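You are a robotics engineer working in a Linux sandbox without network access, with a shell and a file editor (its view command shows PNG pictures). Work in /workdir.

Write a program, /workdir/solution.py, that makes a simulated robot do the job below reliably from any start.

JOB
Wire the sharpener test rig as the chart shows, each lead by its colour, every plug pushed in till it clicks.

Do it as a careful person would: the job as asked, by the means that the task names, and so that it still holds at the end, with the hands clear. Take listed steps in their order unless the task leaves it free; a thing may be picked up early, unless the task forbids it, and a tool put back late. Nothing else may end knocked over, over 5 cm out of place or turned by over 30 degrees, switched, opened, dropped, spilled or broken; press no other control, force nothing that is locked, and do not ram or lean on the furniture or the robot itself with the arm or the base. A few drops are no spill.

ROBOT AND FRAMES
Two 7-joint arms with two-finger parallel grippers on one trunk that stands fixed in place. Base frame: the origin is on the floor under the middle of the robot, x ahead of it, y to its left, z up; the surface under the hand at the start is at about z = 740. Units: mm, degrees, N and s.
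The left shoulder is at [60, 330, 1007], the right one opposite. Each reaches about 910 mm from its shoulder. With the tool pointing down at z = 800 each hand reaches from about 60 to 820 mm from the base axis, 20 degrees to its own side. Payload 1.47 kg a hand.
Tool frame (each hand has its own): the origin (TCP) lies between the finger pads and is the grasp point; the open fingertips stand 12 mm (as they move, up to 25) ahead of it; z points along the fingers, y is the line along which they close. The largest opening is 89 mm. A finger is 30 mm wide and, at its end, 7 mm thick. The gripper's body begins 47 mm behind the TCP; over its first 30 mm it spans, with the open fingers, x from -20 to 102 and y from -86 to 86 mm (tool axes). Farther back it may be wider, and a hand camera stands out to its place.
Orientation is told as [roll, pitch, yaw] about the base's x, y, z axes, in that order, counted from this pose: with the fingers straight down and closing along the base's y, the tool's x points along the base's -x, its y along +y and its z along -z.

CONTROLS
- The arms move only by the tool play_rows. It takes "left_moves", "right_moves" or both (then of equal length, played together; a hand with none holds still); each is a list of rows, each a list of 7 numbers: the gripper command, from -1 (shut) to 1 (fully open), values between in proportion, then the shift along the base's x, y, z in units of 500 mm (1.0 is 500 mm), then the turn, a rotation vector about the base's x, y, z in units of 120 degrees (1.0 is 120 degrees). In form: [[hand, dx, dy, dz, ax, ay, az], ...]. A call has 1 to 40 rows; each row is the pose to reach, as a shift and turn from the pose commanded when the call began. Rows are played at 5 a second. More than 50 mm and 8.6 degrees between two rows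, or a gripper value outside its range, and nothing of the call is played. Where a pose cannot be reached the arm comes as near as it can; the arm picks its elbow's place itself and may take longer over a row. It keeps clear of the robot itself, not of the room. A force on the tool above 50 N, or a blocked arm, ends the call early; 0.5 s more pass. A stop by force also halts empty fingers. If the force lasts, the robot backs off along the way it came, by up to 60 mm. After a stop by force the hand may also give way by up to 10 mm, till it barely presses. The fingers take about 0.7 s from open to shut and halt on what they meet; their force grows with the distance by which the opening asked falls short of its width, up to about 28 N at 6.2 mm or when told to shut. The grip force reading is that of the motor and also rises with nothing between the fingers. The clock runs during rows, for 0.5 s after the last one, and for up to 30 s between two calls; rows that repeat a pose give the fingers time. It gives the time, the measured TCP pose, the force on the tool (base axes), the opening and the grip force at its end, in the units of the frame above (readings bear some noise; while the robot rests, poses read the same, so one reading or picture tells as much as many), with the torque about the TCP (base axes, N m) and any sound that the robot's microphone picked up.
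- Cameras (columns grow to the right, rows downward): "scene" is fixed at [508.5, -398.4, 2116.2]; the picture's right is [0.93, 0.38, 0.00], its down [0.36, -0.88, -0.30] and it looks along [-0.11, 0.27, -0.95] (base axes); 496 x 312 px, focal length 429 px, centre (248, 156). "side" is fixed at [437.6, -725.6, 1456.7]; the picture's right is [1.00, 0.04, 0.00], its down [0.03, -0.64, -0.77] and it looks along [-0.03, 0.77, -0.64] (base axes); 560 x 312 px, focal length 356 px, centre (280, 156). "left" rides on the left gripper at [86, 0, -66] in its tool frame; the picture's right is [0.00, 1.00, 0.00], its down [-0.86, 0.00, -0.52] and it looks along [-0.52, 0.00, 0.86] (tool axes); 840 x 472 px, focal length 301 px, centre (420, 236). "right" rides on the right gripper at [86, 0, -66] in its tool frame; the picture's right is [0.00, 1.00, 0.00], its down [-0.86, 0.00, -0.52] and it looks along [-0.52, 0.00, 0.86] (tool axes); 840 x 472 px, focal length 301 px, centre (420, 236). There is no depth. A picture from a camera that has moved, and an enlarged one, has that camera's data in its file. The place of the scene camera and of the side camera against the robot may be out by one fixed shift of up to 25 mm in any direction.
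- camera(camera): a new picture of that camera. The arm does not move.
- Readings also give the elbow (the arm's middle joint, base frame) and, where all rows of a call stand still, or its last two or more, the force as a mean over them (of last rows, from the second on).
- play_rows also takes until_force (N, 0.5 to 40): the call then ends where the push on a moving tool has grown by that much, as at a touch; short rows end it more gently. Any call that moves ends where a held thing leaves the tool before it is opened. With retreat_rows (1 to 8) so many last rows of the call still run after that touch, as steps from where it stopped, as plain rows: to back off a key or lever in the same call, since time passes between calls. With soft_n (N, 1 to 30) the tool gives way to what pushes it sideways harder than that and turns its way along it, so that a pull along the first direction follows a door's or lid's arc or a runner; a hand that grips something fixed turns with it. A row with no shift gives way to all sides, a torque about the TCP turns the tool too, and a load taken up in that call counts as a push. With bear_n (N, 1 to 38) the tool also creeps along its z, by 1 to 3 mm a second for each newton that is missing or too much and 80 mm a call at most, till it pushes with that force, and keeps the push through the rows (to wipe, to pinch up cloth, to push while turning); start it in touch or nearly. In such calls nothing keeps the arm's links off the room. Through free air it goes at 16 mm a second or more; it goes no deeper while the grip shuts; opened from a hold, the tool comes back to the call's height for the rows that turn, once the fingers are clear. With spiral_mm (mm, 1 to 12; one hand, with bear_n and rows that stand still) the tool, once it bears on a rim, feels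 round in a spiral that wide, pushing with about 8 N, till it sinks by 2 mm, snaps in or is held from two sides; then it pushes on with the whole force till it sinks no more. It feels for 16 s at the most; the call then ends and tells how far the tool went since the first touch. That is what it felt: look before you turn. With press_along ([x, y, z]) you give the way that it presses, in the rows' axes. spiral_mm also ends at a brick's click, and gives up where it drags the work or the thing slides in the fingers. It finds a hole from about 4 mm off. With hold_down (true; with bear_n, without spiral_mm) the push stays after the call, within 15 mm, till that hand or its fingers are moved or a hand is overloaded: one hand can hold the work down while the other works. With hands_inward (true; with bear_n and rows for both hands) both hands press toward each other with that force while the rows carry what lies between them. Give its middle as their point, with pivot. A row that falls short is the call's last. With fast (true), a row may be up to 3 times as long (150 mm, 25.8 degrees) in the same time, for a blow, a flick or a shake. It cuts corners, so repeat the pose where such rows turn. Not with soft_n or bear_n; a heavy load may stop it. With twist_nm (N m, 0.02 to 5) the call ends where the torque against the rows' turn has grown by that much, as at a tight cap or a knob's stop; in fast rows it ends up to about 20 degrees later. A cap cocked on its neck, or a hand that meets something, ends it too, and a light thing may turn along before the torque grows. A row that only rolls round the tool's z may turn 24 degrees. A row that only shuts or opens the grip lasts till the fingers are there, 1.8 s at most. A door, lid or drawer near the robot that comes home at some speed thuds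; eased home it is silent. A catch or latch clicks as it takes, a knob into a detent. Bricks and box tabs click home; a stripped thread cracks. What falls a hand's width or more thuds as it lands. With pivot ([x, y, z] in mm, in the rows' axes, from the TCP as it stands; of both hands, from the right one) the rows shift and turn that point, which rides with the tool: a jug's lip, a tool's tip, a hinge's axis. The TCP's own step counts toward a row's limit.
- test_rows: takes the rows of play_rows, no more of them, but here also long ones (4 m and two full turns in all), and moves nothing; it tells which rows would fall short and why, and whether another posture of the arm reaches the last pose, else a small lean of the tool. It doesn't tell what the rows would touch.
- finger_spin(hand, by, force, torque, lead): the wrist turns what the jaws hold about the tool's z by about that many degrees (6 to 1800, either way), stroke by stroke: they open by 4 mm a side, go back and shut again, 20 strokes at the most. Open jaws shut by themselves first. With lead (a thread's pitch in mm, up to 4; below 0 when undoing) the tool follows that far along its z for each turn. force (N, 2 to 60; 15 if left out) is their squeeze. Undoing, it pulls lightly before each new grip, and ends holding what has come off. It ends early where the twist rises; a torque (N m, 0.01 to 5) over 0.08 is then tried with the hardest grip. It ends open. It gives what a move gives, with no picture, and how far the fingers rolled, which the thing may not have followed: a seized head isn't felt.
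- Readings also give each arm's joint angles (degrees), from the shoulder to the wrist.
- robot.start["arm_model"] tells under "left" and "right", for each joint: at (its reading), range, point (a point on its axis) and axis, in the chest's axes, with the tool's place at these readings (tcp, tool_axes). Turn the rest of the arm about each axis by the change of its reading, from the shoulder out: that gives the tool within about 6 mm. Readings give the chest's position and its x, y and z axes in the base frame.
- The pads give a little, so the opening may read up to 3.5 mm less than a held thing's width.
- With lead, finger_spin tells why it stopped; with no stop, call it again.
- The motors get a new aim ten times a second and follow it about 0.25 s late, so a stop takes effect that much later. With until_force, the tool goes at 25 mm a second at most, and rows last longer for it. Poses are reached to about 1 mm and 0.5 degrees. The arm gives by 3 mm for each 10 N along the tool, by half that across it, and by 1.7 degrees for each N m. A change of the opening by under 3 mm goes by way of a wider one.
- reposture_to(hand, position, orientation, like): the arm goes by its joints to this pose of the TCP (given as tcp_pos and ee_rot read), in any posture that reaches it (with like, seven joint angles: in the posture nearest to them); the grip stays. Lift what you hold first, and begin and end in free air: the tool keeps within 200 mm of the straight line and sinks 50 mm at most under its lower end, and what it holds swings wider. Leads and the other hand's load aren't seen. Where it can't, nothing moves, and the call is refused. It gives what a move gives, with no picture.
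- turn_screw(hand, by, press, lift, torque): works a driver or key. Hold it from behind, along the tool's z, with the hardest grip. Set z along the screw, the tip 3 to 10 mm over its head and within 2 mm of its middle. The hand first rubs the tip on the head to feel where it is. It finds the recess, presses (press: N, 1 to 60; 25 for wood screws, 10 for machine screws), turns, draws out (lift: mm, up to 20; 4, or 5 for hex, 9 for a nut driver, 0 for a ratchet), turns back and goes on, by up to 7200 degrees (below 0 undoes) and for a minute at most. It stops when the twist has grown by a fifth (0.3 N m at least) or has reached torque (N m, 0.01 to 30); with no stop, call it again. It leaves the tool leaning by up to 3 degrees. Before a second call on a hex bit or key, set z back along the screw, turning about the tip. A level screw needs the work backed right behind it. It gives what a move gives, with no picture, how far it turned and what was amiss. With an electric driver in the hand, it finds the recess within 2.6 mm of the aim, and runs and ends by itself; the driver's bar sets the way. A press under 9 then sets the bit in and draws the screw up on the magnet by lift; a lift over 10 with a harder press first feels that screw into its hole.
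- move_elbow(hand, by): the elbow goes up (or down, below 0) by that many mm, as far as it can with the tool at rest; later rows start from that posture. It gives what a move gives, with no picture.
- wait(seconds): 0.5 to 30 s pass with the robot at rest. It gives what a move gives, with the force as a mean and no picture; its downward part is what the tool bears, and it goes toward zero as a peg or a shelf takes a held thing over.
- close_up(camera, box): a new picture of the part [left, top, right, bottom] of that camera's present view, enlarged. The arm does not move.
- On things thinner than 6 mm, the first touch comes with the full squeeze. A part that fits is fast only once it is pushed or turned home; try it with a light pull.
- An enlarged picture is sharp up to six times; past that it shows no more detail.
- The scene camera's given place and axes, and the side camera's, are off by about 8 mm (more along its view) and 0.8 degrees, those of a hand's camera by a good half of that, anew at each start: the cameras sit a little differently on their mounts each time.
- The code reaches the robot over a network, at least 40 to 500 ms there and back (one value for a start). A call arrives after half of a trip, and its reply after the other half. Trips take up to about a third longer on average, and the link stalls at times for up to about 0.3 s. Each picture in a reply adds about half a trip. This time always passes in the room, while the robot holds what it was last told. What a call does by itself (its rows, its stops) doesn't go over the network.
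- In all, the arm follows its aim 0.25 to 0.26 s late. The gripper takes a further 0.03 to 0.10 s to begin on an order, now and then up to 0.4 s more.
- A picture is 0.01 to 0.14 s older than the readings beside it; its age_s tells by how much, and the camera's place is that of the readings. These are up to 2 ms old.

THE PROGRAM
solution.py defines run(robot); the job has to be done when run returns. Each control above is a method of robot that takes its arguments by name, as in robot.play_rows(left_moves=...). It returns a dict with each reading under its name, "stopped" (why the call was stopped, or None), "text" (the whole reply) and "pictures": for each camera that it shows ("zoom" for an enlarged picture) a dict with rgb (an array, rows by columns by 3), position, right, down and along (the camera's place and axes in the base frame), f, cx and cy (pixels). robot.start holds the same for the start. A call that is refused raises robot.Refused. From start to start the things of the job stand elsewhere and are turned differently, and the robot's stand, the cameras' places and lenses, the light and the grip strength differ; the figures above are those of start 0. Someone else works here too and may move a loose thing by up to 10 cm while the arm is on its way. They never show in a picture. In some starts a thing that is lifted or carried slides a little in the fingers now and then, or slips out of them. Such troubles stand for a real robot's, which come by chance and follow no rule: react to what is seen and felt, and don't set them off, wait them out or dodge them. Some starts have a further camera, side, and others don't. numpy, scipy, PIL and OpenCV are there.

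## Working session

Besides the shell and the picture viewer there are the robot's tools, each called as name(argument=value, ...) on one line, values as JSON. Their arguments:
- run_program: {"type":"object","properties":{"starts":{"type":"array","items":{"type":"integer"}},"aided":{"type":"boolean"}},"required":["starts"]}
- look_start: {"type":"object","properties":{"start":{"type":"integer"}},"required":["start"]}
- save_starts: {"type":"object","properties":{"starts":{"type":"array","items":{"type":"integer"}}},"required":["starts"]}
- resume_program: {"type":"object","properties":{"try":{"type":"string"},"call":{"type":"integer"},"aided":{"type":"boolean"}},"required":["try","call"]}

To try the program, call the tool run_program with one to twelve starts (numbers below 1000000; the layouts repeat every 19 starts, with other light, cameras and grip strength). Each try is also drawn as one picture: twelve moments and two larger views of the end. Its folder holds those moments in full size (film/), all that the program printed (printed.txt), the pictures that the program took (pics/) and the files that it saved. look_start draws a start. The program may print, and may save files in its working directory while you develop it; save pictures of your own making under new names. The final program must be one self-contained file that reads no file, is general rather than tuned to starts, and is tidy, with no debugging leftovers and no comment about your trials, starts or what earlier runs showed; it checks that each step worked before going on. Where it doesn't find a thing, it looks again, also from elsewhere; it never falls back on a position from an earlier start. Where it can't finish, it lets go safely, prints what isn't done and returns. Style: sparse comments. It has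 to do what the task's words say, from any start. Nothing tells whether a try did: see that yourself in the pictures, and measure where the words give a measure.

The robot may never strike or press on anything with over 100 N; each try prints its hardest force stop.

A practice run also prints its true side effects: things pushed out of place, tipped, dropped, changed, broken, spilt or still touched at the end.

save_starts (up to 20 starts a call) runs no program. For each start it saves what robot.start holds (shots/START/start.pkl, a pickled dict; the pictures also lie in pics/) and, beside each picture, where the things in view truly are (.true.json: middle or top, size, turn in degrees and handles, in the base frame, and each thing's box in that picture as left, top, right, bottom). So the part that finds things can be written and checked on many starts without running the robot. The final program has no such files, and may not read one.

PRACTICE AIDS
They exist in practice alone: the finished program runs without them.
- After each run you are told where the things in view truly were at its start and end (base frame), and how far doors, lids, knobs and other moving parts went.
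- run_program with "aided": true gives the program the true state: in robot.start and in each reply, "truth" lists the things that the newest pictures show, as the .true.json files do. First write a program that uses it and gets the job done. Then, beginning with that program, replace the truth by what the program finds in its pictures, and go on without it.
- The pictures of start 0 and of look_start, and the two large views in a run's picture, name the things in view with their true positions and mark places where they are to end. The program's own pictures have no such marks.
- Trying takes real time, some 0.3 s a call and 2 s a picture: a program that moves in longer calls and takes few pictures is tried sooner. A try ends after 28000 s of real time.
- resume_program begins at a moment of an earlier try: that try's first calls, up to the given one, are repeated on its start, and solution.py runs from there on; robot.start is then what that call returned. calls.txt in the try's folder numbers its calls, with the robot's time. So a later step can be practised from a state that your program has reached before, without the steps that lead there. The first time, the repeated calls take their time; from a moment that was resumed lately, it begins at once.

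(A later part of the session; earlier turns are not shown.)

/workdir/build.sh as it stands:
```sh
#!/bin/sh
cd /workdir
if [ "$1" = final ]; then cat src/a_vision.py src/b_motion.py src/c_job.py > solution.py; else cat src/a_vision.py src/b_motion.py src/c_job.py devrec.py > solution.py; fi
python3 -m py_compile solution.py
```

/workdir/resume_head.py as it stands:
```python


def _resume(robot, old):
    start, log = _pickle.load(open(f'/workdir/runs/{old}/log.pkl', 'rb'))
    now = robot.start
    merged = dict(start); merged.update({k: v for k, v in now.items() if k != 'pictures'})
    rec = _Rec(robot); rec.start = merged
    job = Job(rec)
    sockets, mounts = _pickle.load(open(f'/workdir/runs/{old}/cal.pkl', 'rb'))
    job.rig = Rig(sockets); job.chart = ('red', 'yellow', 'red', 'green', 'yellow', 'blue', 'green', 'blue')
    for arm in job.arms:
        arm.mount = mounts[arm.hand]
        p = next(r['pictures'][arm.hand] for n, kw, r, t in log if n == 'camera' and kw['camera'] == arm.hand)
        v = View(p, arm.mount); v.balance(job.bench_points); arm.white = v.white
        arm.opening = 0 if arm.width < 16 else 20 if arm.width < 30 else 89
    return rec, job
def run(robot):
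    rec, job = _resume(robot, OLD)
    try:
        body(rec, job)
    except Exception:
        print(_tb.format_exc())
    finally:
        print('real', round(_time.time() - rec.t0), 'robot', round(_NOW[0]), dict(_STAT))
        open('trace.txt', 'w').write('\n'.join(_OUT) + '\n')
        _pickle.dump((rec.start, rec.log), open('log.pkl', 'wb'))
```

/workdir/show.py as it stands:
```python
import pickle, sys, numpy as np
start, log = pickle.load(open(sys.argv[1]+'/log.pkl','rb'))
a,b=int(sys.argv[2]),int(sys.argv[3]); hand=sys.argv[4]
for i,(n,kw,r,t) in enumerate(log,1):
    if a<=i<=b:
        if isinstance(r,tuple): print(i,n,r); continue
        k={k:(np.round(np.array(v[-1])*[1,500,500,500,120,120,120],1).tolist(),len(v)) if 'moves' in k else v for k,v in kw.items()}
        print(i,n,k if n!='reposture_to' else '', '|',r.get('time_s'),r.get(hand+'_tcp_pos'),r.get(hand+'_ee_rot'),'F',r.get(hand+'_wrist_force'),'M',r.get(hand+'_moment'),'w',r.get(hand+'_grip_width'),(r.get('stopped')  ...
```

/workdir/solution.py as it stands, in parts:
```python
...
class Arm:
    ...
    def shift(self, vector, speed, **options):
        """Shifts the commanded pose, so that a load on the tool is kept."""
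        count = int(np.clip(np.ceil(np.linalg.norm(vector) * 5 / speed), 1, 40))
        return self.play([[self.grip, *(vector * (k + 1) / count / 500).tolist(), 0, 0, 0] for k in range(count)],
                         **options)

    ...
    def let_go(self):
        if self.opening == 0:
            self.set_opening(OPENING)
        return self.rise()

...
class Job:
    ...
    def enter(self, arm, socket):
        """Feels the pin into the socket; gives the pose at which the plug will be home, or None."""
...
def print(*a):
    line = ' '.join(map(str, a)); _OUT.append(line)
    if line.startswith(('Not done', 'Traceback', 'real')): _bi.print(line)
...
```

```bash
cd /workdir; cat runs/020_start52/printed.txt | head -40
```

```text
start [ 503.2 -310.3  805.7   13.3    0.1] F [-1.7  3.  -7.5] w 14.0 clicked False
pull [ 503.1 -310.3  805.6   13.6   -0. ] F [-1.2  1.6 -7.9] w 14.0 clicked False
pull [ 502.9 -310.2  805.5   14.     0.1] F [ 1.4 -0.3 -3.5] w 14.0 clicked False
pull [ 502.8 -310.2  805.4   14.3   -0. ] F [ 7.7  1.4 -5.4] w 14.0 clicked False
pull [ 502.7 -310.1  805.3   14.5   -0. ] F [ 8.3  0.3 -1.9] w 14.0 clicked False
pull [ 500.1 -310.2  805.2   14.6    0. ] F [ 9.   0.2 -2.4] w 14.0 clicked False
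pull [ 498.8 -310.1  805.    14.8    0.1] F [ 8.3  0.  -0.8] w 14.0 clicked False
pull [ 497.  -310.2  805.2   14.8   -0. ] F [ 8.1  0.7 -0.6] w 14.0 clicked False
pull [ 495.  -310.1  804.9   15.    -0. ] F [ 8.2 -0.2  0.6] w 14.0 clicked False
pull [ 492.7 -310.   805.2   14.8   -0. ] F [ 7.5 -1.4 -0.6] w 14.0 clicked False
pull [ 488.6 -310.1  805.    14.6    0.1] F [ 2.5 -0.5  1.7] w 14.0 clicked False
push [ 488.6 -310.1  804.2   14.3    0.1] F [-0.5 -0.5  3. ] w 14.0 clicked False
push [ 488.9 -310.   804.2   13.9   -0. ] F [-3.4 -1.   1.7] w 14.0 clicked False
push [ 490.2 -309.7  804.3   13.7   -0. ] F [-5.5 -2.1  2. ] w 14.0 clicked False
push [ 491.6 -309.9  804.4   13.6    0. ] F [-8.8 -1.9  2.5] w 14.0 clicked False
push [ 492.4 -309.9  804.5   13.3    0.1] F [-10.2  -1.5   2. ] w 14.0 clicked False
push [ 494.9 -310.1  804.6   13.3    0.3] F [-10.3   0.9   1.6] w 14.0 clicked False
push [ 498.2 -310.1  804.7   13.3    0.3] F [-10.8  -0.9   1.7] w 14.0 clicked False
push [ 500.5 -310.3  804.6   13.2    0.3] F [-10.2   0.4   1.9] w 14.0 clicked False
push [ 502.7 -310.   804.9   13.2    0.3] F [-10.4   0.3   1.2] w 14.0 clicked False
push [ 503.3 -310.3  804.9   13.     0.3] F [-13.7  -0.4   1. ] w 14.0 clicked False
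push [ 503.4 -310.2  805.    12.7    0.2] F [-20.2  -1.2   3.4] w 14.0 clicked False
ease [ 503.2 -310.3  805.1   13.6    0.2] F [-2.3  1.9 -4.9] w 14.0 clicked False
pull [ 503.1 -310.3  805.1   13.7    0.2] F [-1.1  1.5 -4.5] w 14.0 clicked False
pull [ 502.9 -310.3  805.1   14.1    0.1] F [ 4.9  2.4 -5.9] w 14.0 clicked False
pull [ 502.8 -310.2  805.    14.4   -0. ] F [ 6.   0.1 -2.1] w 14.0 clicked False
pull [ 501.8 -310.   804.9   14.6   -0.1] F [10.4 -0.1 -3.5] w 14.0 clicked False
pull [ 500.5 -310.1  804.8   14.8   -0. ] F [ 7.5  0.5 -1.3] w 14.0 clicked False
pull [ 499.  -310.2  804.8   14.8   -0. ] F [ 7.9  0.7 -1.3] w 14.0 clicked False
pull [ 496.6 -310.   804.7   15.     0.1] F [ 9.3  1.4 -1.1] w 14.0 clicked False
pull [ 495.2 -310.   804.5   15.    -0. ] F [9.4 1.1 0.7] w 14.0 clicked False
pull [ 491.1 -310.   804.8   14.7   -0. ] F [ 3.7 -0.4  0.7] w 14.0 clicked False
push [ 490.5 -309.9  804.1   14.3   -0.1] F [-2.3 -2.4  3.1] w 14.0 clicked False
push [ 490.6 -310.   804.2   14.     0. ] F [-5.3 -1.9  2.4] w 14.0 clicked False
push [ 491.6 -310.   804.3   13.8    0.1] F [-8.5 -0.4  3.3] w 14.0 clicked False
push [ 493.  -309.8  804.4   13.5   -0. ] F [-10.9  -0.8   0.3] w 14.0 clicked False
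push [ 496.1 -309.9  804.2   13.6    0.1] F [-10.4  -0.8   2.7] w 14.0 clicked False
push [ 497.9 -310.1  804.6   13.5    0.1] F [-9.9 -0.6  1.5] w 14.0 clicked False
push [ 500.5 -310.1  804.5   13.4    0.2] F [-9.6  0.5  1.4] w 14.0 clicked False
push [ 502.9 -309.8  804.5   13.5    0.2] F [-9.4  0.2  0.3] w 14.0 clicked False
```

resume_program(try="019_start52", call=142)

```text
start 52: the program ran to its end; ended at 307 s after 45 calls; force stops 0; side effects: none; picture: runs/021_start52/film.png
truly, at the start (base frame, mm): red lead middle [353.0, 111.0, 743.0]; red plug middle [475.0, 120.0, 747.0], turned -113.0 degrees; red plug middle [433.0, 18.0, 747.0], turned -113.0 degrees; yellow lead middle [340.0, 240.0, 743.0]; yellow plug middle [435.0, 316.0, 747.0], turned -78.0 degrees; yellow plug middle [458.0, 209.0, 747.0], turned -78.0 degrees; green lead middle [225.0, -186.0, 742.0]; green plug middle [330.0, -124.0, 747.0], turned -86.0 degrees; green plug middle [338.0, -232.0, 747.0], turned -86.0 degrees; blue lead middle [353.0, -40.0, 743.0]; blue plug middle [475.0, -42.0, 747.0], turned -118.0 degrees; blue plug middle [424.0, -139.0, 747.0], turned -118.0 degrees
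truly, at the end (base frame, mm): red lead middle [391.0, 212.0, 756.0]; red plug middle [520.0, 290.0, 785.0], turned -90.0 degrees; red plug middle [425.0, 53.0, 747.0], turned -148.0 degrees; yellow lead middle [340.0, 240.0, 743.0]; yellow plug middle [435.0, 316.0, 747.0], turned -78.0 degrees; yellow plug middle [458.0, 209.0, 747.0], turned -78.0 degrees; green lead middle [225.0, -186.0, 742.0]; green plug middle [330.0, -124.0, 747.0], turned -86.0 degrees; green plug middle [338.0, -232.0, 747.0], turned -86.0 degrees; blue lead middle [414.0, -225.0, 767.0]; blue plug middle [509.0, -135.0, 785.0], turned -91.0 degrees; blue plug middle [520.0, -310.0, 785.0], turned -90.0 degrees; scrap tray middle [570.0, 635.0, 755.0], turned -90.0 degrees; wiring chart middle [797.0, -1.0, 873.0], turned -88.0 degrees
89.3 805.3  13.3   0.2] F [-7.8  2.   3.1] w 13.7 clicked False
push [487.7 289.2 805.1  12.9   0.2] F [-12.9   1.8   3.6] w 13.7 clicked False
push [488.4 289.4 805.5  12.6   0.1] F [-14.1   1.7   1.5] w 13.7 clicked False
push [489.9 289.5 805.6  12.4   0.1] F [-15.6   1.8   1.8] w 13.7 clicked False
push [493.4 289.7 805.7  12.5  -0. ] F [-13.2   1.3   2.1] w 13.7 clicked False
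push [496.3 289.7 805.9  12.5  -0. ] F [-12.4  -0.1   1.4] w 13.7 clicked False
push [499.9 289.8 806.2  12.7  -0. ] F [-8.5 -2.2 -3.1] w 13.7 clicked False
push [500.5 289.5 806.4  12.6   0.1] F [-14.    1.8   1.7] w 13.7 clicked False
push [500.7 289.6 806.4  12.3  -0. ] F [-20.    1.7   3.1] w 13.7 clicked False
ease [500.5 289.8 806.9  13.1   0.1] F [-2.9 -0.9 -3.6] w 13.7 clicked False
pull [500.3 289.9 806.7  13.4   0.1] F [ 0.8 -1.7 -5.7] w 13.7 clicked False
pull [500.3 289.9 806.7  13.6   0.1] F [ 2.5 -1.7 -5.2] w 13.7 clicked False
pull [500.1 289.9 806.3  14.1   0.1] F [ 6.2 -1.7 -2.8] w 13.7 clicked False
pull [498.9 290.  806.2  14.2   0.2] F [ 9.2 -2.3 -2.6] w 13.7 clicked False
pull [498.3 290.  806.   14.4   0.3] F [ 8.3 -1.5 -1.2] w 13.7 clicked False
pull [496.  290.  806.2  14.3   0.3] F [ 8.7 -1.  -3. ] w 13.7 clicked False
pull [494.3 289.7 806.   14.4   0.4] F [ 8.7 -0.4 -1.5] w 13.7 clicked False
pull [492.9 289.8 805.7  14.6   0.3] F [10.3 -0.3  0.2] w 13.7 clicked False
pull [491.5 289.6 805.8  14.7   0.3] F [ 9.5 -0.9  0.1] w 13.7 clicked False
pull [487.7 289.7 805.7  14.6   0.5] F [4.2 1.5 2.5] w 13.7 clicked False
push [487.2 289.6 805.6  14.2   0.5] F [0.4 1.2 1.7] w 13.7 clicked False
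push [487.4 289.7 805.7  13.9   0.4] F [-4.4  1.8  2.9] w 13.7 clicked False
push [488.2 289.5 805.8  13.7   0.3] F [-7.1  2.5  4.1] w 13.7 clicked False
push [489.7 289.6 805.7  13.5   0.2] F [-9.8  2.4  3. ] w 13.7 clicked False
push [490.4 289.6 806.   13.2   0.2] F [-11.8   2.2   3.1] w 13.7 clicked False
push [494.1 289.9 806.2  13.2  -0. ] F [-9.9 -1.   2. ] w 13.7 clicked False
push [495.6 289.8 806.4  13.    0. ] F [-9.3 -1.1 -1. ] w 13.7 clicked False
push [498.1 289.8 806.2  13.    0.1] F [-9.5  1.7 -0.5] w 13.7 clicked False
push [500.5 290.  806.2  13.1   0.2] F [-10.1   1.5   1.6] w 13.7 clicked False
push [500.7 290.1 806.4  12.9  -0. ] F [-15.1  -0.1   1.7] w 13.7 clicked False
push [500.8 290.1 806.3  12.7   0. ] F [-20.1   2.3   5.7] w 13.7 clicked False
ease [500.6 290.3 806.1  13.1   0. ] F [-2.9 -2.2 -3.9] w 13.7 clicked False
real 220 robot 307 {}
```

```bash
cd /workdir; cat > exp9.py <<'E'
OLD = '019_start52'
def body(rec, job):
    arm = min(job.arms, key=lambda a: a.width)
    inward = job.rig.inward
    def show(tag): _bi.print(tag, arm.pose, 'F', arm.force, 'w', arm.width, 'clicked', arm.clicked)
    show('start')
    for dist in (22, 45, 45):
        arm.clicked = False
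        x0 = arm.position[0]
        arm.shift(-dist * inward, 20, until_force=25); show('pulled')
        if dist > 30:
            seat = job.enter(arm, 7); show('entered')
        for k in range(22):
            load = -arm.force @ inward
            if load > (15 if arm.clicked else 19): break
            arm.shift(2.5 * inward + 0.25 * (arm.force + load * inward), 15)
        show('pushed')
        arm.shift(-max(load, 0) / 2.5 * inward, 25); show('ease')
    arm.let_go()
E
./build.sh; cat resume_head.py exp9.py >> solution.py
```

```text
(no output)
```

resume_program(try="019_start52", call=58)

```text
start 52: the program ran to its end; ended at 145 s after 40 calls; force stops 0; side effects: none; picture: runs/022_start52/film.png
truly, at the start (base frame, mm): red lead middle [353.0, 111.0, 743.0]; red plug middle [475.0, 120.0, 747.0], turned -113.0 degrees; red plug middle [433.0, 18.0, 747.0], turned -113.0 degrees; yellow lead middle [340.0, 240.0, 743.0]; yellow plug middle [435.0, 316.0, 747.0], turned -78.0 degrees; yellow plug middle [458.0, 209.0, 747.0], turned -78.0 degrees; green lead middle [225.0, -186.0, 742.0]; green plug middle [330.0, -124.0, 747.0], turned -86.0 degrees; green plug middle [338.0, -232.0, 747.0], turned -86.0 degrees; blue lead middle [353.0, -40.0, 743.0]; blue plug middle [475.0, -42.0, 747.0], turned -118.0 degrees; blue plug middle [424.0, -139.0, 747.0], turned -118.0 degrees
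truly, at the end (base frame, mm): red lead middle [353.0, 111.0, 743.0]; red plug middle [475.0, 120.0, 747.0], turned -113.0 degrees; red plug middle [433.0, 18.0, 747.0], turned -113.0 degrees; yellow lead middle [340.0, 240.0, 743.0]; yellow plug middle [435.0, 316.0, 747.0], turned -78.0 degrees; yellow plug middle [458.0, 209.0, 747.0], turned -78.0 degrees; green lead middle [221.0, -185.0, 742.0]; green plug middle [330.0, -123.0, 747.0], turned -86.0 degrees; green plug middle [329.0, -227.0, 747.0], turned -82.0 degrees; blue lead middle [399.0, -230.0, 758.0]; blue plug middle [454.0, -80.0, 747.0], turned -39.0 degrees; blue plug middle [520.0, -310.0, 785.0], turned -90.0 degrees
start [ 503.2 -310.3  805.7   13.3    0.1] F [-1.7  3.  -7.5] w 14.0 clicked False
pulled [ 501.9 -310.5  805.4   14.3    0.3] F [ 1.5  1.3 -2.3] w 14.0 clicked False
pushed [ 503.  -310.1  805.2   13.3    0.2] F [-20.9  -2.6   6. ] w 14.0 clicked False
ease [ 502.7 -310.4  804.9   14.2    0.3] F [-0.6  2.3 -3.9] w 14.0 clicked False
pulled [ 458.2 -311.3  806.1   14.5    0.2] F [-0.2 -0.2 -0.3] w 14.0 clicked False
entered [ 478.6 -310.5  806.9   13.8    0.3] F [ 0.8  0.3 -0.6] w 14.0 clicked False
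pushed [ 503.2 -310.1  805.    12.8    0.2] F [-17.6  -1.6   1.9] w 14.0 clicked True
ease [ 503.1 -310.1  804.9   13.3   -0. ] F [-2.4  1.5 -5.9] w 14.0 clicked True
pulled [ 491.3 -310.6  804.9   14.1    0.3] F [-5.9  1.2 -1.4] w 14.0 clicked False
entered [ 491.3 -310.5  805.6   13.7    0.5] F [-0.1  1.  -3.5] w 14.0 clicked False
pushed [ 504.4 -310.1  804.5   12.2   -0. ] F [-23.1  -0.9   3.2] w 14.0 clicked False
ease [ 504.1 -310.4  804.1   12.8    0.1] F [-0.7  3.7 -6.6] w 14.0 clicked False
real 260 robot 144 {'pop': 1, 'snap': 1}
```

```bash
cd /workdir; cat runs/022_start52/trace.txt; python3 show.py runs/022_start52 1 40 right | cut -c1-220; grep -h "pop" runs/01[6-9]*/trace.txt | head
```

```text
        #1 play_rows {'stopped': 'stopped in row 4 (right hand): the force on the tool changed by as much as was asked; the commanded pose now l'}
        #7 play_rows {'heard': 'pop'}
101s #9 held_plug  -> <[ 470.4 -310.9  784.3] y0 p0.5> | at [ 458.3 -311.3  806.2   14.4    0.2] w 14.0 F [-0.2  0.4 -0.2]
105s #10 enter  -> [ 497.4 -310.1  807.3   13.9   -0. ] | at [ 478.6 -310.5  806.9   13.8    0.3] w 14.0 F [ 0.8  0.3 -0.6]
        #21 play_rows {'heard': 'snap'}
        #25 play_rows {'stopped': 'stopped in row 7 (right hand): the force on the tool changed by as much as was asked; the commanded pose now l'}
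122s #27 held_plug  -> <[ 503.8 -309.8  783.1] y0 p1.5> | at [ 491.5 -310.5  805.3   13.6    0.1] w 14.0 F [-5.1  2.2 -3. ]
        #28 play_rows {'stopped': 'stopped in row 3 (right hand): the force on the tool changed by as much as was asked; the commanded pose now l'}
124s #28 enter  -> [ 497.2 -310.5  807.    13.    -0. ] | at [ 491.3 -310.5  805.6   13.7    0.5] w 14.0 F [-0.1  1.  -3.5]
real 260 robot 144 {'pop': 1, 'snap': 1}
1 play_rows {'right_moves': ([-1.0, -22.0, 0.0, -0.0, 0.0, 0.0, 0.0], 6), 'until_force': 25} | 91.3 [501.9, -310.5, 805.4] [0.3, -14.3, 0.3] F [1.5, 1.3, -2.3] M [0.02, 0.05, 0.07] w 14.0 stopped in row 4 (ri 
2 play_rows {'right_moves': ([-1.0, 2.5, 0.3, -0.6, 0.0, 0.0, 0.0], 1)} | 92.3 [502.0, -310.3, 805.4] [0.2, -14.2, 0.2] F [-4.2, -0.3, -1.7] M [0.03, 0.04, -0.01] w 14.0  
3 play_rows {'right_moves': ([-1.0, 2.5, -0.1, -0.4, 0.0, 0.0, 0.0], 1)} | 93.2 [502.5, -310.1, 805.2] [0.1, -14.0, 0.2] F [-11.2, -2.0, 1.4] M [-0.05, 0.11, -0.07] w 14.0  
4 play_rows {'right_moves': ([-1.0, 2.5, -0.5, 0.4, 0.0, 0.0, 0.0], 1)} | 94.2 [502.7, -310.2, 805.3] [0.1, -13.7, 0.2] F [-15.0, -2.2, 1.4] M [-0.02, 0.18, -0.04] w 14.0  
5 play_rows {'right_moves': ([-1.0, 2.5, -0.6, 0.4, 0.0, 0.0, 0.0], 1)} | 95.2 [503.0, -310.1, 805.2] [0.1, -13.3, 0.2] F [-20.9, -2.6, 6.0] M [-0.05, 0.31, -0.16] w 14.0  
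6 play_rows {'right_moves': ([-1.0, -8.4, 0.0, -0.0, 0.0, 0.0, 0.0], 2)} | 96.5 [502.7, -310.4, 804.9] [0.3, -14.2, 0.3] F [-0.6, 2.3, -3.9] M [0.03, 0.15, 0.01] w 14.0  
7 play_rows {'right_moves': ([-1.0, -45.0, 0.0, -0.0, 0.0, 0.0, 0.0], 12), 'until_force': 25} | 99.7 [458.2, -311.3, 806.1] [0.2, -14.5, 0.2] F [-0.2, -0.2, -0.3] M [0.0, 0.0, -0.04] w 14.0  pop
8 wait {'seconds': 0.6} | 101.1 [458.3, -311.3, 806.2] [0.2, -14.4, 0.2] F [-0.2, 0.4, -0.2] M [-0.01, 0.0, 0.01] w 14.0  
9 close_up {'camera': 'right', 'box': [295, 243, 545, 383]} | None None None F None M None w None  
10 play_rows {'right_moves': ([-1.0, 21.1, 1.2, 1.1, -0.2, 0.5, -0.3], 10), 'until_force': 6} | 104.7 [478.6, -310.5, 806.9] [0.0, -13.8, 0.3] F [0.8, 0.3, -0.6] M [0.0, 0.02, 0.01] w 14.0  
11 play_rows {'right_moves': ([-1.0, 2.5, 0.1, -0.2, 0.0, 0.0, 0.0], 1)} | 105.7 [481.3, -310.4, 806.7] [0.0, -13.8, 0.3] F [-0.5, 0.1, -0.1] M [-0.02, 0.01, 0.02] w 14.0  
12 play_rows {'right_moves': ([-1.0, 2.5, 0.0, -0.0, 0.0, 0.0, 0.0], 1)} | 106.7 [482.4, -310.3, 806.6] [-0.1, -13.7, 0.2] F [-3.3, -0.5, 0.7] M [0.01, 0.0, -0.03] w 14.0  
13 play_rows {'right_moves': ([-1.0, 2.5, -0.1, 0.2, 0.0, 0.0, 0.0], 1)} | 107.7 [484.0, -310.4, 806.7] [-0.1, -13.4, 0.3] F [-5.1, 0.0, 0.4] M [0.0, 0.12, -0.07] w 14.0  
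14 play_rows {'right_moves': ([-1.0, 2.5, -0.0, 0.1, 0.0, 0.0, 0.0], 1)} | 108.6 [486.6, -310.5, 806.4] [-0.1, -13.4, 0.3] F [-5.9, -0.3, -0.7] M [-0.05, 0.05, -0.04] w 14.0  
15 play_rows {'right_moves': ([-1.0, 2.5, -0.1, -0.2, 0.0, 0.0, 0.0], 1)} | 109.6 [488.7, -310.3, 806.1] [-0.1, -13.4, 0.2] F [-5.3, -1.5, -0.7] M [0.0, 0.08, -0.08] w 14.0  
16 play_rows {'right_moves': ([-1.0, 2.5, -0.4, -0.2, 0.0, 0.0, 0.0], 1)} | 110.6 [490.7, -310.3, 805.8] [-0.1, -13.3, 0.3] F [-6.7, -0.6, -0.3] M [0.0, 0.09, -0.06] w 14.0  
17 play_rows {'right_moves': ([-1.0, 2.5, -0.2, -0.1, 0.0, 0.0, 0.0], 1)} | 111.6 [492.1, -310.3, 805.4] [-0.1, -13.3, 0.2] F [-10.0, -1.0, 1.1] M [-0.02, 0.12, -0.08] w 14.0  
18 play_rows {'right_moves': ([-1.0, 2.5, -0.3, 0.3, 0.0, 0.0, 0.0], 1)} | 112.5 [494.7, -310.4, 805.4] [0.0, -13.1, 0.4] F [-8.6, 0.3, -0.2] M [-0.01, 0.17, 0.01] w 14.0  
19 play_rows {'right_moves': ([-1.0, 2.5, 0.1, -0.0, 0.0, 0.0, 0.0], 1)} | 113.5 [498.2, -310.2, 805.3] [-0.1, -13.2, 0.2] F [-10.4, -1.3, 0.4] M [-0.02, 0.09, -0.06] w 14.0  
20 play_rows {'right_moves': ([-1.0, 2.5, -0.3, 0.1, 0.0, 0.0, 0.0], 1)} | 114.5 [500.0, -310.3, 805.0] [0.0, -13.3, 0.4] F [-9.4, -0.3, 1.7] M [-0.01, 0.17, -0.03] w 14.0  
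21 play_rows {'right_moves': ([-1.0, 2.5, -0.1, 0.4, 0.0, 0.0, 0.0], 1)} | 115.5 [501.8, -310.5, 805.1] [0.0, -13.1, 0.4] F [-9.5, 0.1, -0.8] M [0.01, 0.19, 0.0] w 14.0  snap
22 play_rows {'right_moves': ([-1.0, 2.5, 0.0, -0.2, 0.0, 0.0, 0.0], 1)} | 116.5 [503.1, -310.2, 805.1] [0.0, -13.0, 0.4] F [-13.6, -0.4, 0.6] M [-0.01, 0.23, -0.03] w 14.0  
23 play_rows {'right_moves': ([-1.0, 2.5, -0.1, 0.2, 0.0, 0.0, 0.0], 1)} | 117.5 [503.2, -310.1, 805.0] [-0.1, -12.8, 0.2] F [-17.6, -1.6, 1.9] M [-0.01, 0.3, 0.01] w 14.0  
24 play_rows {'right_moves': ([-1.0, -7.0, 0.0, -0.0, 0.0, 0.0, 0.0], 2)} | 118.7 [503.1, -310.1, 804.9] [0.0, -13.3, 0.0] F [-2.4, 1.5, -5.9] M [0.05, 0.2, 0.02] w 14.0  
25 play_rows {'right_moves': ([-1.0, -45.0, 0.0, -0.0, 0.0, 0.0, 0.0], 12), 'until_force': 25} | 120.8 [491.3, -310.6, 804.9] [0.3, -14.1, 0.3] F [-5.9, 1.2, -1.4] M [0.05, 0.17, -0.03] w 14.0 stopped in row 7 (ri 
26 wait {'seconds': 0.6} | 122.2 [491.5, -310.5, 805.3] [0.3, -13.6, 0.1] F [-5.1, 2.2, -3.0] M [0.08, 0.13, 0.14] w 14.0  
27 close_up {'camera': 'right', 'box': [295, 243, 544, 383]} | None None None F None M None w None  
28 play_rows {'right_moves': ([-1.0, -12.3, 0.0, 1.7, -0.3, 0.6, -0.2], 21), 'until_force': 6} | 124.2 [491.3, -310.5, 805.6] [-0.3, -13.7, 0.5] F [-0.1, 1.0, -3.5] M [-0.01, 0.05, -0.01] w 14.0 stopped in row 3 (ri 
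29 play_rows {'right_moves': ([-1.0, 2.5, 0.2, -0.9, 0.0, 0.0, 0.0], 1)} | 125.2 [491.5, -310.3, 805.7] [-0.2, -13.3, 0.1] F [-6.2, 1.7, -1.2] M [0.01, 0.11, 0.01] w 14.0  
30 play_rows {'right_moves': ([-1.0, 2.5, 0.4, -0.3, 0.0, 0.0, 0.0], 1)} | 126.2 [492.9, -310.0, 805.0] [-0.3, -13.1, -0.1] F [-10.5, -1.5, 1.2] M [-0.03, 0.13, 0.0] w 14.0  
31 play_rows {'right_moves': ([-1.0, 2.5, -0.4, 0.3, 0.0, 0.0, 0.0], 1)} | 127.2 [494.9, -310.4, 805.1] [-0.2, -12.9, 0.1] F [-8.3, 2.1, -1.6] M [0.04, 0.24, 0.06] w 14.0  
32 play_rows {'right_moves': ([-1.0, 2.5, 0.5, -0.4, 0.0, 0.0, 0.0], 1)} | 128.1 [498.5, -310.3, 804.9] [-0.2, -13.1, 0.1] F [-7.9, 1.1, -0.7] M [-0.01, 0.19, 0.01] w 14.0  
33 play_rows {'right_moves': ([-1.0, 2.5, 0.3, -0.2, 0.0, 0.0, 0.0], 1)} | 129.1 [501.1, -310.1, 804.7] [-0.3, -13.1, 0.0] F [-9.1, -0.1, 0.1] M [-0.02, 0.21, 0.02] w 14.0  
34 play_rows {'right_moves': ([-1.0, 2.5, -0.0, 0.0, 0.0, 0.0, 0.0], 1)} | 130.1 [503.1, -309.8, 804.7] [-0.3, -13.1, 0.0] F [-9.0, -0.8, -0.1] M [0.05, 0.15, -0.01] w 14.0  
35 play_rows {'right_moves': ([-1.0, 2.5, -0.2, -0.0, 0.0, 0.0, 0.0], 1)} | 131.1 [503.3, -309.8, 804.7] [-0.3, -12.9, 0.0] F [-14.7, -0.3, 1.9] M [-0.05, 0.21, -0.05] w 14.0  
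36 play_rows {'right_moves': ([-1.0, 2.5, -0.1, 0.5, 0.0, 0.0, 0.0], 1)} | 132.0 [503.5, -309.8, 804.7] [-0.4, -12.5, 0.0] F [-18.4, -2.9, 2.7] M [-0.03, 0.31, 0.0] w 14.0  
37 play_rows {'right_moves': ([-1.0, 2.5, -0.7, 0.7, 0.0, 0.0, 0.0], 1)} | 133.0 [504.4, -310.1, 804.5] [-0.3, -12.2, 0.0] F [-23.1, -0.9, 3.2] M [-0.02, 0.34, -0.11] w 14.0  
38 play_rows {'right_moves': ([-1.0, -9.2, 0.0, -0.0, 0.0, 0.0, 0.0], 2)} | 134.2 [504.1, -310.4, 804.1] [0.0, -12.8, 0.1] F [-0.7, 3.7, -6.6] M [0.06, 0.36, 0.09] w 14.0  
39 play_rows {'right_moves': ([-0.6, 0.0, 0.0, 0.0, 0.0, 0.0, 0.0], 1)} | 135.8 [504.2, -310.3, 804.2] [0.0, -12.8, 0.1] F [-0.9, 0.2, -0.8] M [-0.01, 0.01, 0.01] w 19.8  
40 play_rows {'right_moves': ([-0.6, 0.0, 0.0, 195.8, -0.0, 0.0, 0.0], 6), 'until_force': 5} | 144.4 [504.5, -311.3, 1001.0] [-0.4, -13.7, 0.3] F [0.2, -0.6, 0.1] M [-0.01, 0.02, 0.02] w 19.8  
```

```bash
cd /workdir; cat ed.py; python3 summ.py runs/019_start47 | cut -c1-220; python3 summ.py runs/019_start61 | cut -c1-220
```

```text
def sub(path, old, new):
    s=open(path).read(); assert s.count(old)==1,(path,old,s.count(old)); open(path,'w').write(s.replace(old,new))
def span(path, a, b, new):
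    s=open(path).read(); i=s.index(a); j=s.index(b,i); open(path,'w').write(s[:i]+new+s[j:])
A='src/a_vision.py'; B='src/b_motion.py'; C='src/c_job.py'
== runs/019_start47
 survey#26! read_chart#28!
50s #37 r s7 c279 (424,-199,748) y-8  OK
109s #66 l s5 c176 (436,-114,749) y49  OK
188s #104 l s0 c693 (471,67,748) y-24  OK
274s #139 r s2 c641 (412,7,747) y-58  OK
331s #169 l s3 c207 (411,-166,748) y21  OK
391s #198 r s6 c457 (439,-244,747) y-51  OK
459s #233 l s1 c755 (444,279,749) y-5 LAY b0
518s #259 l s1 c768 (395,279,748) y4 LAY b0
580s #285 l s1 c763 (367,288,748) y38 LAY b0
641s #311 l s1 c833 (372,276,748) y33 LAY b35
700s #336 r s4 c1052 (451,279,750) y51 LAY b145
752s #354 r s1 c336 (315,190,749) y55  OK
819s #390 l s4 c772 (455,91,748) y33 LAY b45
857s #408 l s4 c0 (404,-1,747) y-24  OK
== runs/019_start61
 survey#26! read_chart#28!
46s #37 r s4 c350 (414,5,747) y22  OK
104s #67 l s1 c210 (381,103,747) y74  OK
178s #102 r s2 c1105 (516,-164,748) y12 LAY b0
251s #127 l s0 c1059 (395,25,747) y40  OK
384s #175 l s3 c1566 (448,120,747) y-12 LAY b55
492s #214 r s5 c1560 (489,6,748) y-74 LAY b135
570s #239 l s2 c641 (404,74,748) y161  OK
627s #269 r s6 c410 (336,-26,748) y-55  OK
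702s #304 l s3 c885 (392,7,748) y84 LAY b55
745s #322 l s3 c200 (460,-147,748) y17  OK
814s #358 r s7 c471 (452,-49,751) y59  push_home#381!
888s #398 l s5 c751 (431,-113,748) y65 LAY b35
930s #416 l s5 c311 (387,-168,747) y30  OK
987s #447 r s7 c100 (484,-312,749) y-12  OK
```

```bash
cd /workdir; awk '/^--- 4[0-9][0-9]s/,/^--- 7[5-9][0-9]s/' runs/019_start47/trace.txt | cut -c1-230 | head -90; ls runs/019_start47/pics | sed -n 60,100p | tr '\n' ' '
```

```text
--- 449s #231 home [0, 2, 3, 5, 6, 7] out {0: 0.1, 2: -0.7, 3: 0.0, 5: 0.2, 6: 0.0, 7: 0.3} 4 views
       Move(755 left s1 <[443.8 279.2 748.8] y-5 p-0.1> LAY b0 grip [443.8 279.2 766.6   0.   -5.2] end [394.3 277.9 766.6   0.    0. ])
       Move(784 left s1 <[443.8 279.2 748.8] y-5 p-0.1> LAY b35 grip [409.  282.9 766.6   0.  171.8] end [362.8 277.9 766.6   0.  180. ])
       Move(806 left s1 <[443.8 279.2 748.8] y-5 p-0.1> LAY b45 grip [399.1 283.8 766.6   0.  174.8] end [359.8 301.9 766.6   0.  180. ])
       Move(820 left s1 <[443.8 279.2 748.8] y-5 p-0.1> LAY b35 grip [409.  282.9 766.6   0.  153.8] end [362.8 277.9 766.6   0.  162. ])
459s #233 approach [Move(755 left s1 <[443.8 279.2 748.8] y-5 p-0.1> LAY b0 grip [443.8 279.2 766.6   0.   -5.2] end [394.3 277.9 766.6   0.    0. ])] -> True | at [ 444.   278.2 1000.4   -0.1   -5.6] w 19.7 F [ 0.1 -0.4 -0.8]
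463s #236 aim  -> True | at [444.3 278.8 846.6   0.1  -4.9] w 19.7 F [ 0.7 -0.2 -0.3]
467s #239 take_hold  -> True | at [445.8 278.4 766.6   0.1  -7.5] w 13.6 F [-0.6  0.2 -0.3]
475s #240 carry  -> True | at [394.3 279.  782.4   0.1   0.3] w 13.6 F [1.  0.7 0.1]
     found yellow [<[395.3 279.4 747.7] y4 p0.3>, <[476.3 268.9 751.2] y31 p-4.4>] [0.97, 0.93] [[(255, 'r')], [(135, 'r')]]
     found yellow [<[395.3 279.3 748. ] y4 p-0.3>, <[476.6 269.1 750.8] y30 p-4.7>] [0.96, 0.92] [[(255, 'r')], [(135, 'r')]]
--- 507s #256 home [0, 2, 3, 5, 6, 7] out {0: -0.3, 2: -1.1, 3: -0.1, 5: -0.1, 6: -0.2, 7: -0.1} 4 views
       Move(768 left s1 <[395.3 279.3 748. ] y4 p-0.3> LAY b0 grip [395.3 279.3 766.6   0.  183.8] end [352.3 253.9 766.6   0.  180. ])
       Move(776 right s1 <[395.3 279.3 748. ] y4 p-0.3> LAY b0 grip [395.3 279.3 766.6   0.    3.8] end [352.3 253.9 766.6   0.    0. ])
       Move(776 right s1 <[395.3 279.3 748. ] y4 p-0.3> LAY b0 grip [395.3 279.3 766.6   0.  183.8] end [352.3 253.9 766.6   0.  180. ])
       Move(791 left s1 <[395.3 279.3 748. ] y4 p-0.3> LAY b0 grip [395.3 279.3 766.6   0.    3.8] end [352.3 253.9 766.6   0.    0. ])
518s #259 approach [Move(768 left s1 <[395.3 279.3 748. ] y4 p-0.3> LAY b0 grip [395.3 279.3 766.6   0.  183.8] end [352.3 253.9 766.6   0.  180. ])] -> True | at [ 395.3  278.6 1000.2   -0.3 -176.5] w 19.6 F [-0.6  0.1  0.8]
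521s #262 aim  -> True | at [ 392.7  277.8  848.3    0.2 -176. ] w 19.6 F [ 0.9  0.1 -0.7]
525s #265 take_hold  -> True | at [ 394.6  280.2  766.6    0.4 -177. ] w 13.9 F [ 0.1 -0.1  0.4]
532s #266 carry  -> True | at [ 350.5  253.4  780.5   -0.4 -179.6] w 13.3 F [ 0.3  0.1 -0.2]
     found yellow [<[367.1 288.  748.4] y38 p0.6>, <[468.1 268.9 750. ] y34 p-4.3>] [0.97, 0.93] [[(235, 'r')], [(145, 'r')]]
     found yellow [<[367.1 288.  748.4] y38 p0.6>, <[467.9 268.8 750.7] y34 p-3.6>] [0.97, 0.93] [[(235, 'r')], [(145, 'r')]]
--- 568s #282 home [0, 2, 3, 5, 6, 7] out {0: -0.5, 2: -0.9, 3: -0.2, 5: -0.2, 6: -0.3, 7: -0.1} 4 views
       Move(763 left s1 <[367.1 288.  748.4] y38 p0.6> LAY b0 grip [367.1 288.  766.6   0.  217.7] end [358.3 238.9 766.6   0.  180. ])
       Move(770 right s1 <[367.1 288.  748.4] y38 p0.6> LAY b0 grip [367.1 288.  766.6   0.   37.7] end [358.3 238.9 766.6   0.    0. ])
       Move(770 right s1 <[367.1 288.  748.4] y38 p0.6> LAY b0 grip [367.1 288.  766.6   0.  217.7] end [358.3 238.9 766.6   0.  180. ])
       Move(772 left s1 <[367.1 288.  748.4] y38 p0.6> LAY b0 grip [367.1 288.  766.6   0.   37.7] end [358.3 238.9 766.6   0.    0. ])
580s #285 approach [Move(763 left s1 <[367.1 288.  748.4] y38 p0.6> LAY b0 grip [367.1 288.  766.6   0.  217.7] end [358.3 238.9 766.6   0.  180. ])] -> True | at [ 367.7  287.6 1000.     0.2 -142.3] w 19.4 F [0.  0.1 0.6]
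583s #288 aim  -> True | at [ 367.5  291.1  847.5   -0.1 -142.4] w 19.4 F [0.7 0.2 0.4]
587s #291 take_hold  -> True | at [ 366.8  287.3  766.8   -0.1 -141.9] w 13.9 F [ 0.3  0.8 -0.2]
595s #292 carry  -> True | at [ 358.7  239.4  782.2   -0.1 -179.9] w 13.9 F [-0.3 -0.6  0.1]
     found yellow [<[372.3 276.  747.6] y33 p0.6>, <[461.1 269.2 749.4] y38 p-4.3>] [0.97, 0.94] [[(235, 'r')], [(145, 'r')]]
     found yellow [<[372.2 276.  747.9] y33 p0.0>, <[460.8 269.  750.4] y38 p-4.7>] [0.96, 0.93] [[(235, 'r')], [(145, 'r')]]
--- 630s #308 home [0, 2, 3, 5, 6, 7] out {0: -0.6, 2: -1.0, 3: -0.3, 5: -0.2, 6: -0.2, 7: -0.2} 4 views
       Move(833 left s1 <[372.2 276.  747.9] y33 p0.0> LAY b35 grip [342.9 256.9 766.6   0.  213.1] end [371.7 328.9 766.6   0.  180. ])
       Move(854 left s1 <[372.2 276.  747.9] y33 p0.0> LAY b45 grip [334.5 251.4 766.6   0.  213.1] end [362.7 328.9 766.6   0.  180. ])
       Move(862 right s1 <[372.2 276.  747.9] y33 p0.0> LAY b35 grip [342.9 256.9 766.6   0.   33.1] end [371.7 328.9 766.6   0.    0. ])
       Move(862 right s1 <[372.2 276.  747.9] y33 p0.0> LAY b35 grip [342.9 256.9 766.6   0.  213.1] end [371.7 328.9 766.6   0.  180. ])
641s #311 approach [Move(833 left s1 <[372.2 276.  747.9] y33 p0.0> LAY b35 grip [342.9 256.9 766.6   0.  213.1] end [371.7 328.9 766.6   0.  180. ])] -> True | at [ 343.   257.  1000.5   -0.2 -147.2] w 19.8 F [0.5 0.5 0.1]
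644s #314 aim  -> True | at [ 344.5  256.9  846.4    0.2 -146.7] w 19.8 F [-0.6  0.3 -1.2]
648s #317 take_hold  -> True | at [ 341.7  255.5  766.6   -0.2 -147.2] w 6.6 F [-0.7  1.   0.6]
658s #318 carry  -> True | at [ 370.5  328.9  782.5    0.2 -179.7] w 6.6 F [0.4 0.1 0. ]
     found yellow [<[408.5 332.2 747.5] y15 p0.4>, <[451.5 279.3 749.4] y51 p-2.3>] [0.97, 0.95] [[(275, 'r')], [(115, 'r')]]
     found yellow [<[408.4 332.2 747.6] y15 p0.4>, <[451.4 279.2 749.5] y51 p-2.9>] [0.97, 0.94] [[(275, 'r')], [(115, 'r')]]
--- 694s #334 home [0, 2, 3, 5, 6, 7] out {0: -0.6, 2: -0.9, 3: -0.2, 5: -0.1, 6: -0.3, 7: 0.0} 4 views
       Move(1052 right s4 <[451.4 279.2 749.5] y51 p-2.9> LAY b145 grip [344.7 192.5 766.6   0.   -6.1] end [313.5  16.8 766.6   0.    0. ] ESC[-123.6 -129.5   43. ])
       Move(1052 right s4 <[451.4 279.2 749.5] y51 p-2.9> LAY b145 grip [344.7 192.5 766.6   0.  173.9] end [313.5  16.8 766.6   0.  180. ] ESC[-123.6 -129.5   43. ])
       Move(1087 right s4 <[451.4 279.2 749.5] y51 p-2.9> LAY b155 grip [335.6 196.6 766.6   0.  -24.1] end [313.5  16.8 766.6   0.    0. ] ESC[-127.6    3.5  139.5])
       Move(1087 right s4 <[451.4 279.2 749.5] y51 p-2.9> LAY b155 grip [335.6 196.6 766.6   0.  155.9] end [313.5  16.8 766.6   0.  180. ] ESC[-127.6    3.5  139.5])
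700s #336 approach [Move(1052 right s4 <[451.4 279.2 749.5] y51 p-2.9> LAY b145 grip [344.7 192.5 766.6   0.   -6.1] end [313.5  16.8 766.6   0.    0. ] ESC[-123.6 -129.5   43. ])] -> True | at [345.4 192.  999.5  -0.3  -6.1] w 19
704s #339 aim  -> True | at [344.8 194.2 845.3   0.3  -6.2] w 19.6 F [ 0.4  0.6 -0.3]
709s #342 take_hold  -> True | at [344.3 192.2 767.1  -0.1  -5.9] w 2.8 F [-0.7  0.3 -0.6]
730s #343 carry  -> True | at [313.8  17.3 782.6   0.1  -0.2] w 2.8 F [-0.2 -0.3 -0.2]
     found yellow [<[314.8 190.4 749.4] y55 p0.6>, <[422.6 103.1 749. ] y53 p1.7>] [0.97, 0.92] [[], []]
--- 748s #352 home [0, 2, 3, 5, 6, 7] out {0: -0.3, 2: -0.1, 3: 0.6, 5: 0.3, 6: 0.1, 7: 0.4} 2 views
       Move(336 right s1 <[314.8 190.4 749.4] y55 p0.6> )
       Move(359 left s1 <[314.8 190.4 749.4] y55 p0.6> )
       Move(484 right s4 <[314.8 190.4 749.4] y55 p0.6> )
       Move(530 left s4 <[314.8 190.4 749.4] y55 p0.6> )
752s #354 approach [Move(336 right s1 <[314.8 190.4 749.4] y55 p0.6> )] -> True | at [308.8 181.8 999.5  13.9  55.2] w 19.4 F [-0.5  0.3  0.9]
755s #357 aim  -> True | at [308.1 181.6 851.1  14.   55.6] w 19.4 F [ 0.7 -0.1  0. ]
760s #360 take_hold  -> True | at [307.9 181.3 771.2  14.1  55.5] w 14.0 F [-0.1  0.  -0.3]
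770s #361 carry  -> True | at [456.2 139.9 806.5  14.    0.4] w 14.0 F [ 0.2  0.2 -0.4]
771s #363 held_plug  -> <[467.3 140.1 784.6] y0 p-0.0> | at [456.4 139.8 806.9  14.    0.4] w 14.0 F [ 0.8 -0.6  0.5]
775s #364 enter  -> [498.5 140.2 807.9  14.    0. ] | at [478.9 140.1 808.5  13.7  -0.1] w 14.0 F [-2.3 -1.8  1.1]
        #370 play_rows {'heard': 'snap'}
784s #373 push_home  -> True | at [498.9 140.  808.6  13.1   0.2] w 14.0 F [-8.1  0.3 -2.2]
     found yellow [<[454.8  90.7 748.7] y33 p2.1>] [0.92] [[]]
     found yellow [<[455.   91.  748.2] y33 p1.2>] [0.91] [[]]
--- 815s #388 home [0, 1, 2, 3, 5, 6, 7] out {0: -0.2, 1: -0.8, 2: -0.7, 3: 0.1, 5: 0.1, 6: -0.1, 7: 0.2} 4 views
       Move(772 left s4 <[455.   91.  748.2] y33 p1.2> LAY b45 grip [416.5  67.7 766.6   0.   27.2] end [363.   16.9 766.6   0.    0. ])
       Move(781 left s4 <[455.   91.  748.2] y33 p1.2> LAY b55 grip [407.4  63.6 766.6   0.   24.2] end [354.   16.9 766.6   0.    0. ])
       Move(781 left s4 <[455.   91.  748.2] y33 p1.2> LAY b55 grip [407.4  63.6 766.6   0.  204.2] end [354.   16.9 766.6   0.  180. ])
       Move(795 left s4 <[455.   91.  748.2] y33 p1.2> LAY b65 grip [398.1  60.  766.6   0.   21.2] end [345.   16.9 766.6   0.    0. ])
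819s #390 approach [Move(772 left s4 <[455.   91.  748.2] y33 p1.2> LAY b45 grip [416.5  67.7 766.6   0.   27.2] end [363.   16.9 766.6   0.    0. ])] -> True | at [ 416.7   68.  1000.    -0.1   27.2] w 19.9 F [ 0.9  0.6 -0.6]
822s #393 aim  -> True | at [414.4  69.1 846.8   0.3  27.1] w 19.9 F [ 0.5  0.4 -0.6]
827s #396 take_hold  -> True | at [415.8  67.8 767.2  -0.1  27.4] w 3.1 F [-0.6  0.7  0. ]
835s #397 carry  -> True | at [362.2  16.7 782.4  -0.1  -0. ] w 3.1 F [-0.3  0.7 -0.2]
     found yellow [<[403.8  -0.9 747.2] y-24 p1.0>] [0.96] [[]]
--- 854s #406 home [0, 1, 2, 3, 5, 6, 7] out {0: -0.4, 1: -1.5, 2: -1.3, 3: -0.4, 5: -0.4, 6: -0.7, 7: -0.4} 2 views
       Move(0 left s4 <[403.8  -0.9 747.2] y-24 p1.0> )
       Move(30 right s4 <[403.8  -0.9 747.2] y-24 p1.0> )
857s #408 approach [Move(0 left s4 <[403.8  -0.9 747.2] y-24 p1.0> )] -> True | at [ 394.2    3.7 1000.4   14.1  -24.1] w 20.4 F [-0.5  0.9 -0.1]
860s #411 aim  -> True | at [395.8   3.6 849.8  13.8 -23.9] w 20.4 F [ 0.8  0.1 -0.6]
865s #414 take_hold  -> True | at [392.2   3.9 768.5  14.1 -24.8] w 13.4 F [-0.8  0.  -1.1]
874s #415 carry  -> True | at [456.5 -80.  808.3  14.    0.4] w 13.4 F [ 0.3  0.7 -0.6]
875s #417 held_plug  -> <[470.4 -79.5 786.4] y0 p0.6> | at [456.6 -79.9 808.5  14.    0.4] w 13.4 F [-0.5  0.2 -0.5]
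878s #418 enter  -> [496.1 -80.2 807.8  13.4   0. ] | at [477.7 -80.  807.5  13.3   0.1] w 13.4 F [-1.3  1.1  2.3]
        #425 play_rows {'heard': 'snap'}
889s #429 push_home  -> True | at [498.6 -79.7 806.7  12.6  -0.6] w 13.4 F [-7.5 -0.8 -2.1]
155_left.png 158_left.json 158_left.png 163_right.json 163_right.png 166_right.json 166_right.png 172_right.json 172_right.png 179_zoom.json 179_zoom.png 195_right.json 195_right.png 198_right.json 198_right.png 205_left.json 205_left.png 212_zoom.json 212_zoom.png 227_left.json 227_left.png 230_left.json 230_left.png 237_right.json 237_right.png 243_zoom.json 243_zoom.png 258_right.json 258_right.png 261_right.json 261_right.png 266_left.json 266_left.png 269_left.json 269_left.png 274_left.json 274_left.png 286_left.json 286_left.png 289_left.json 289_left.png 
```

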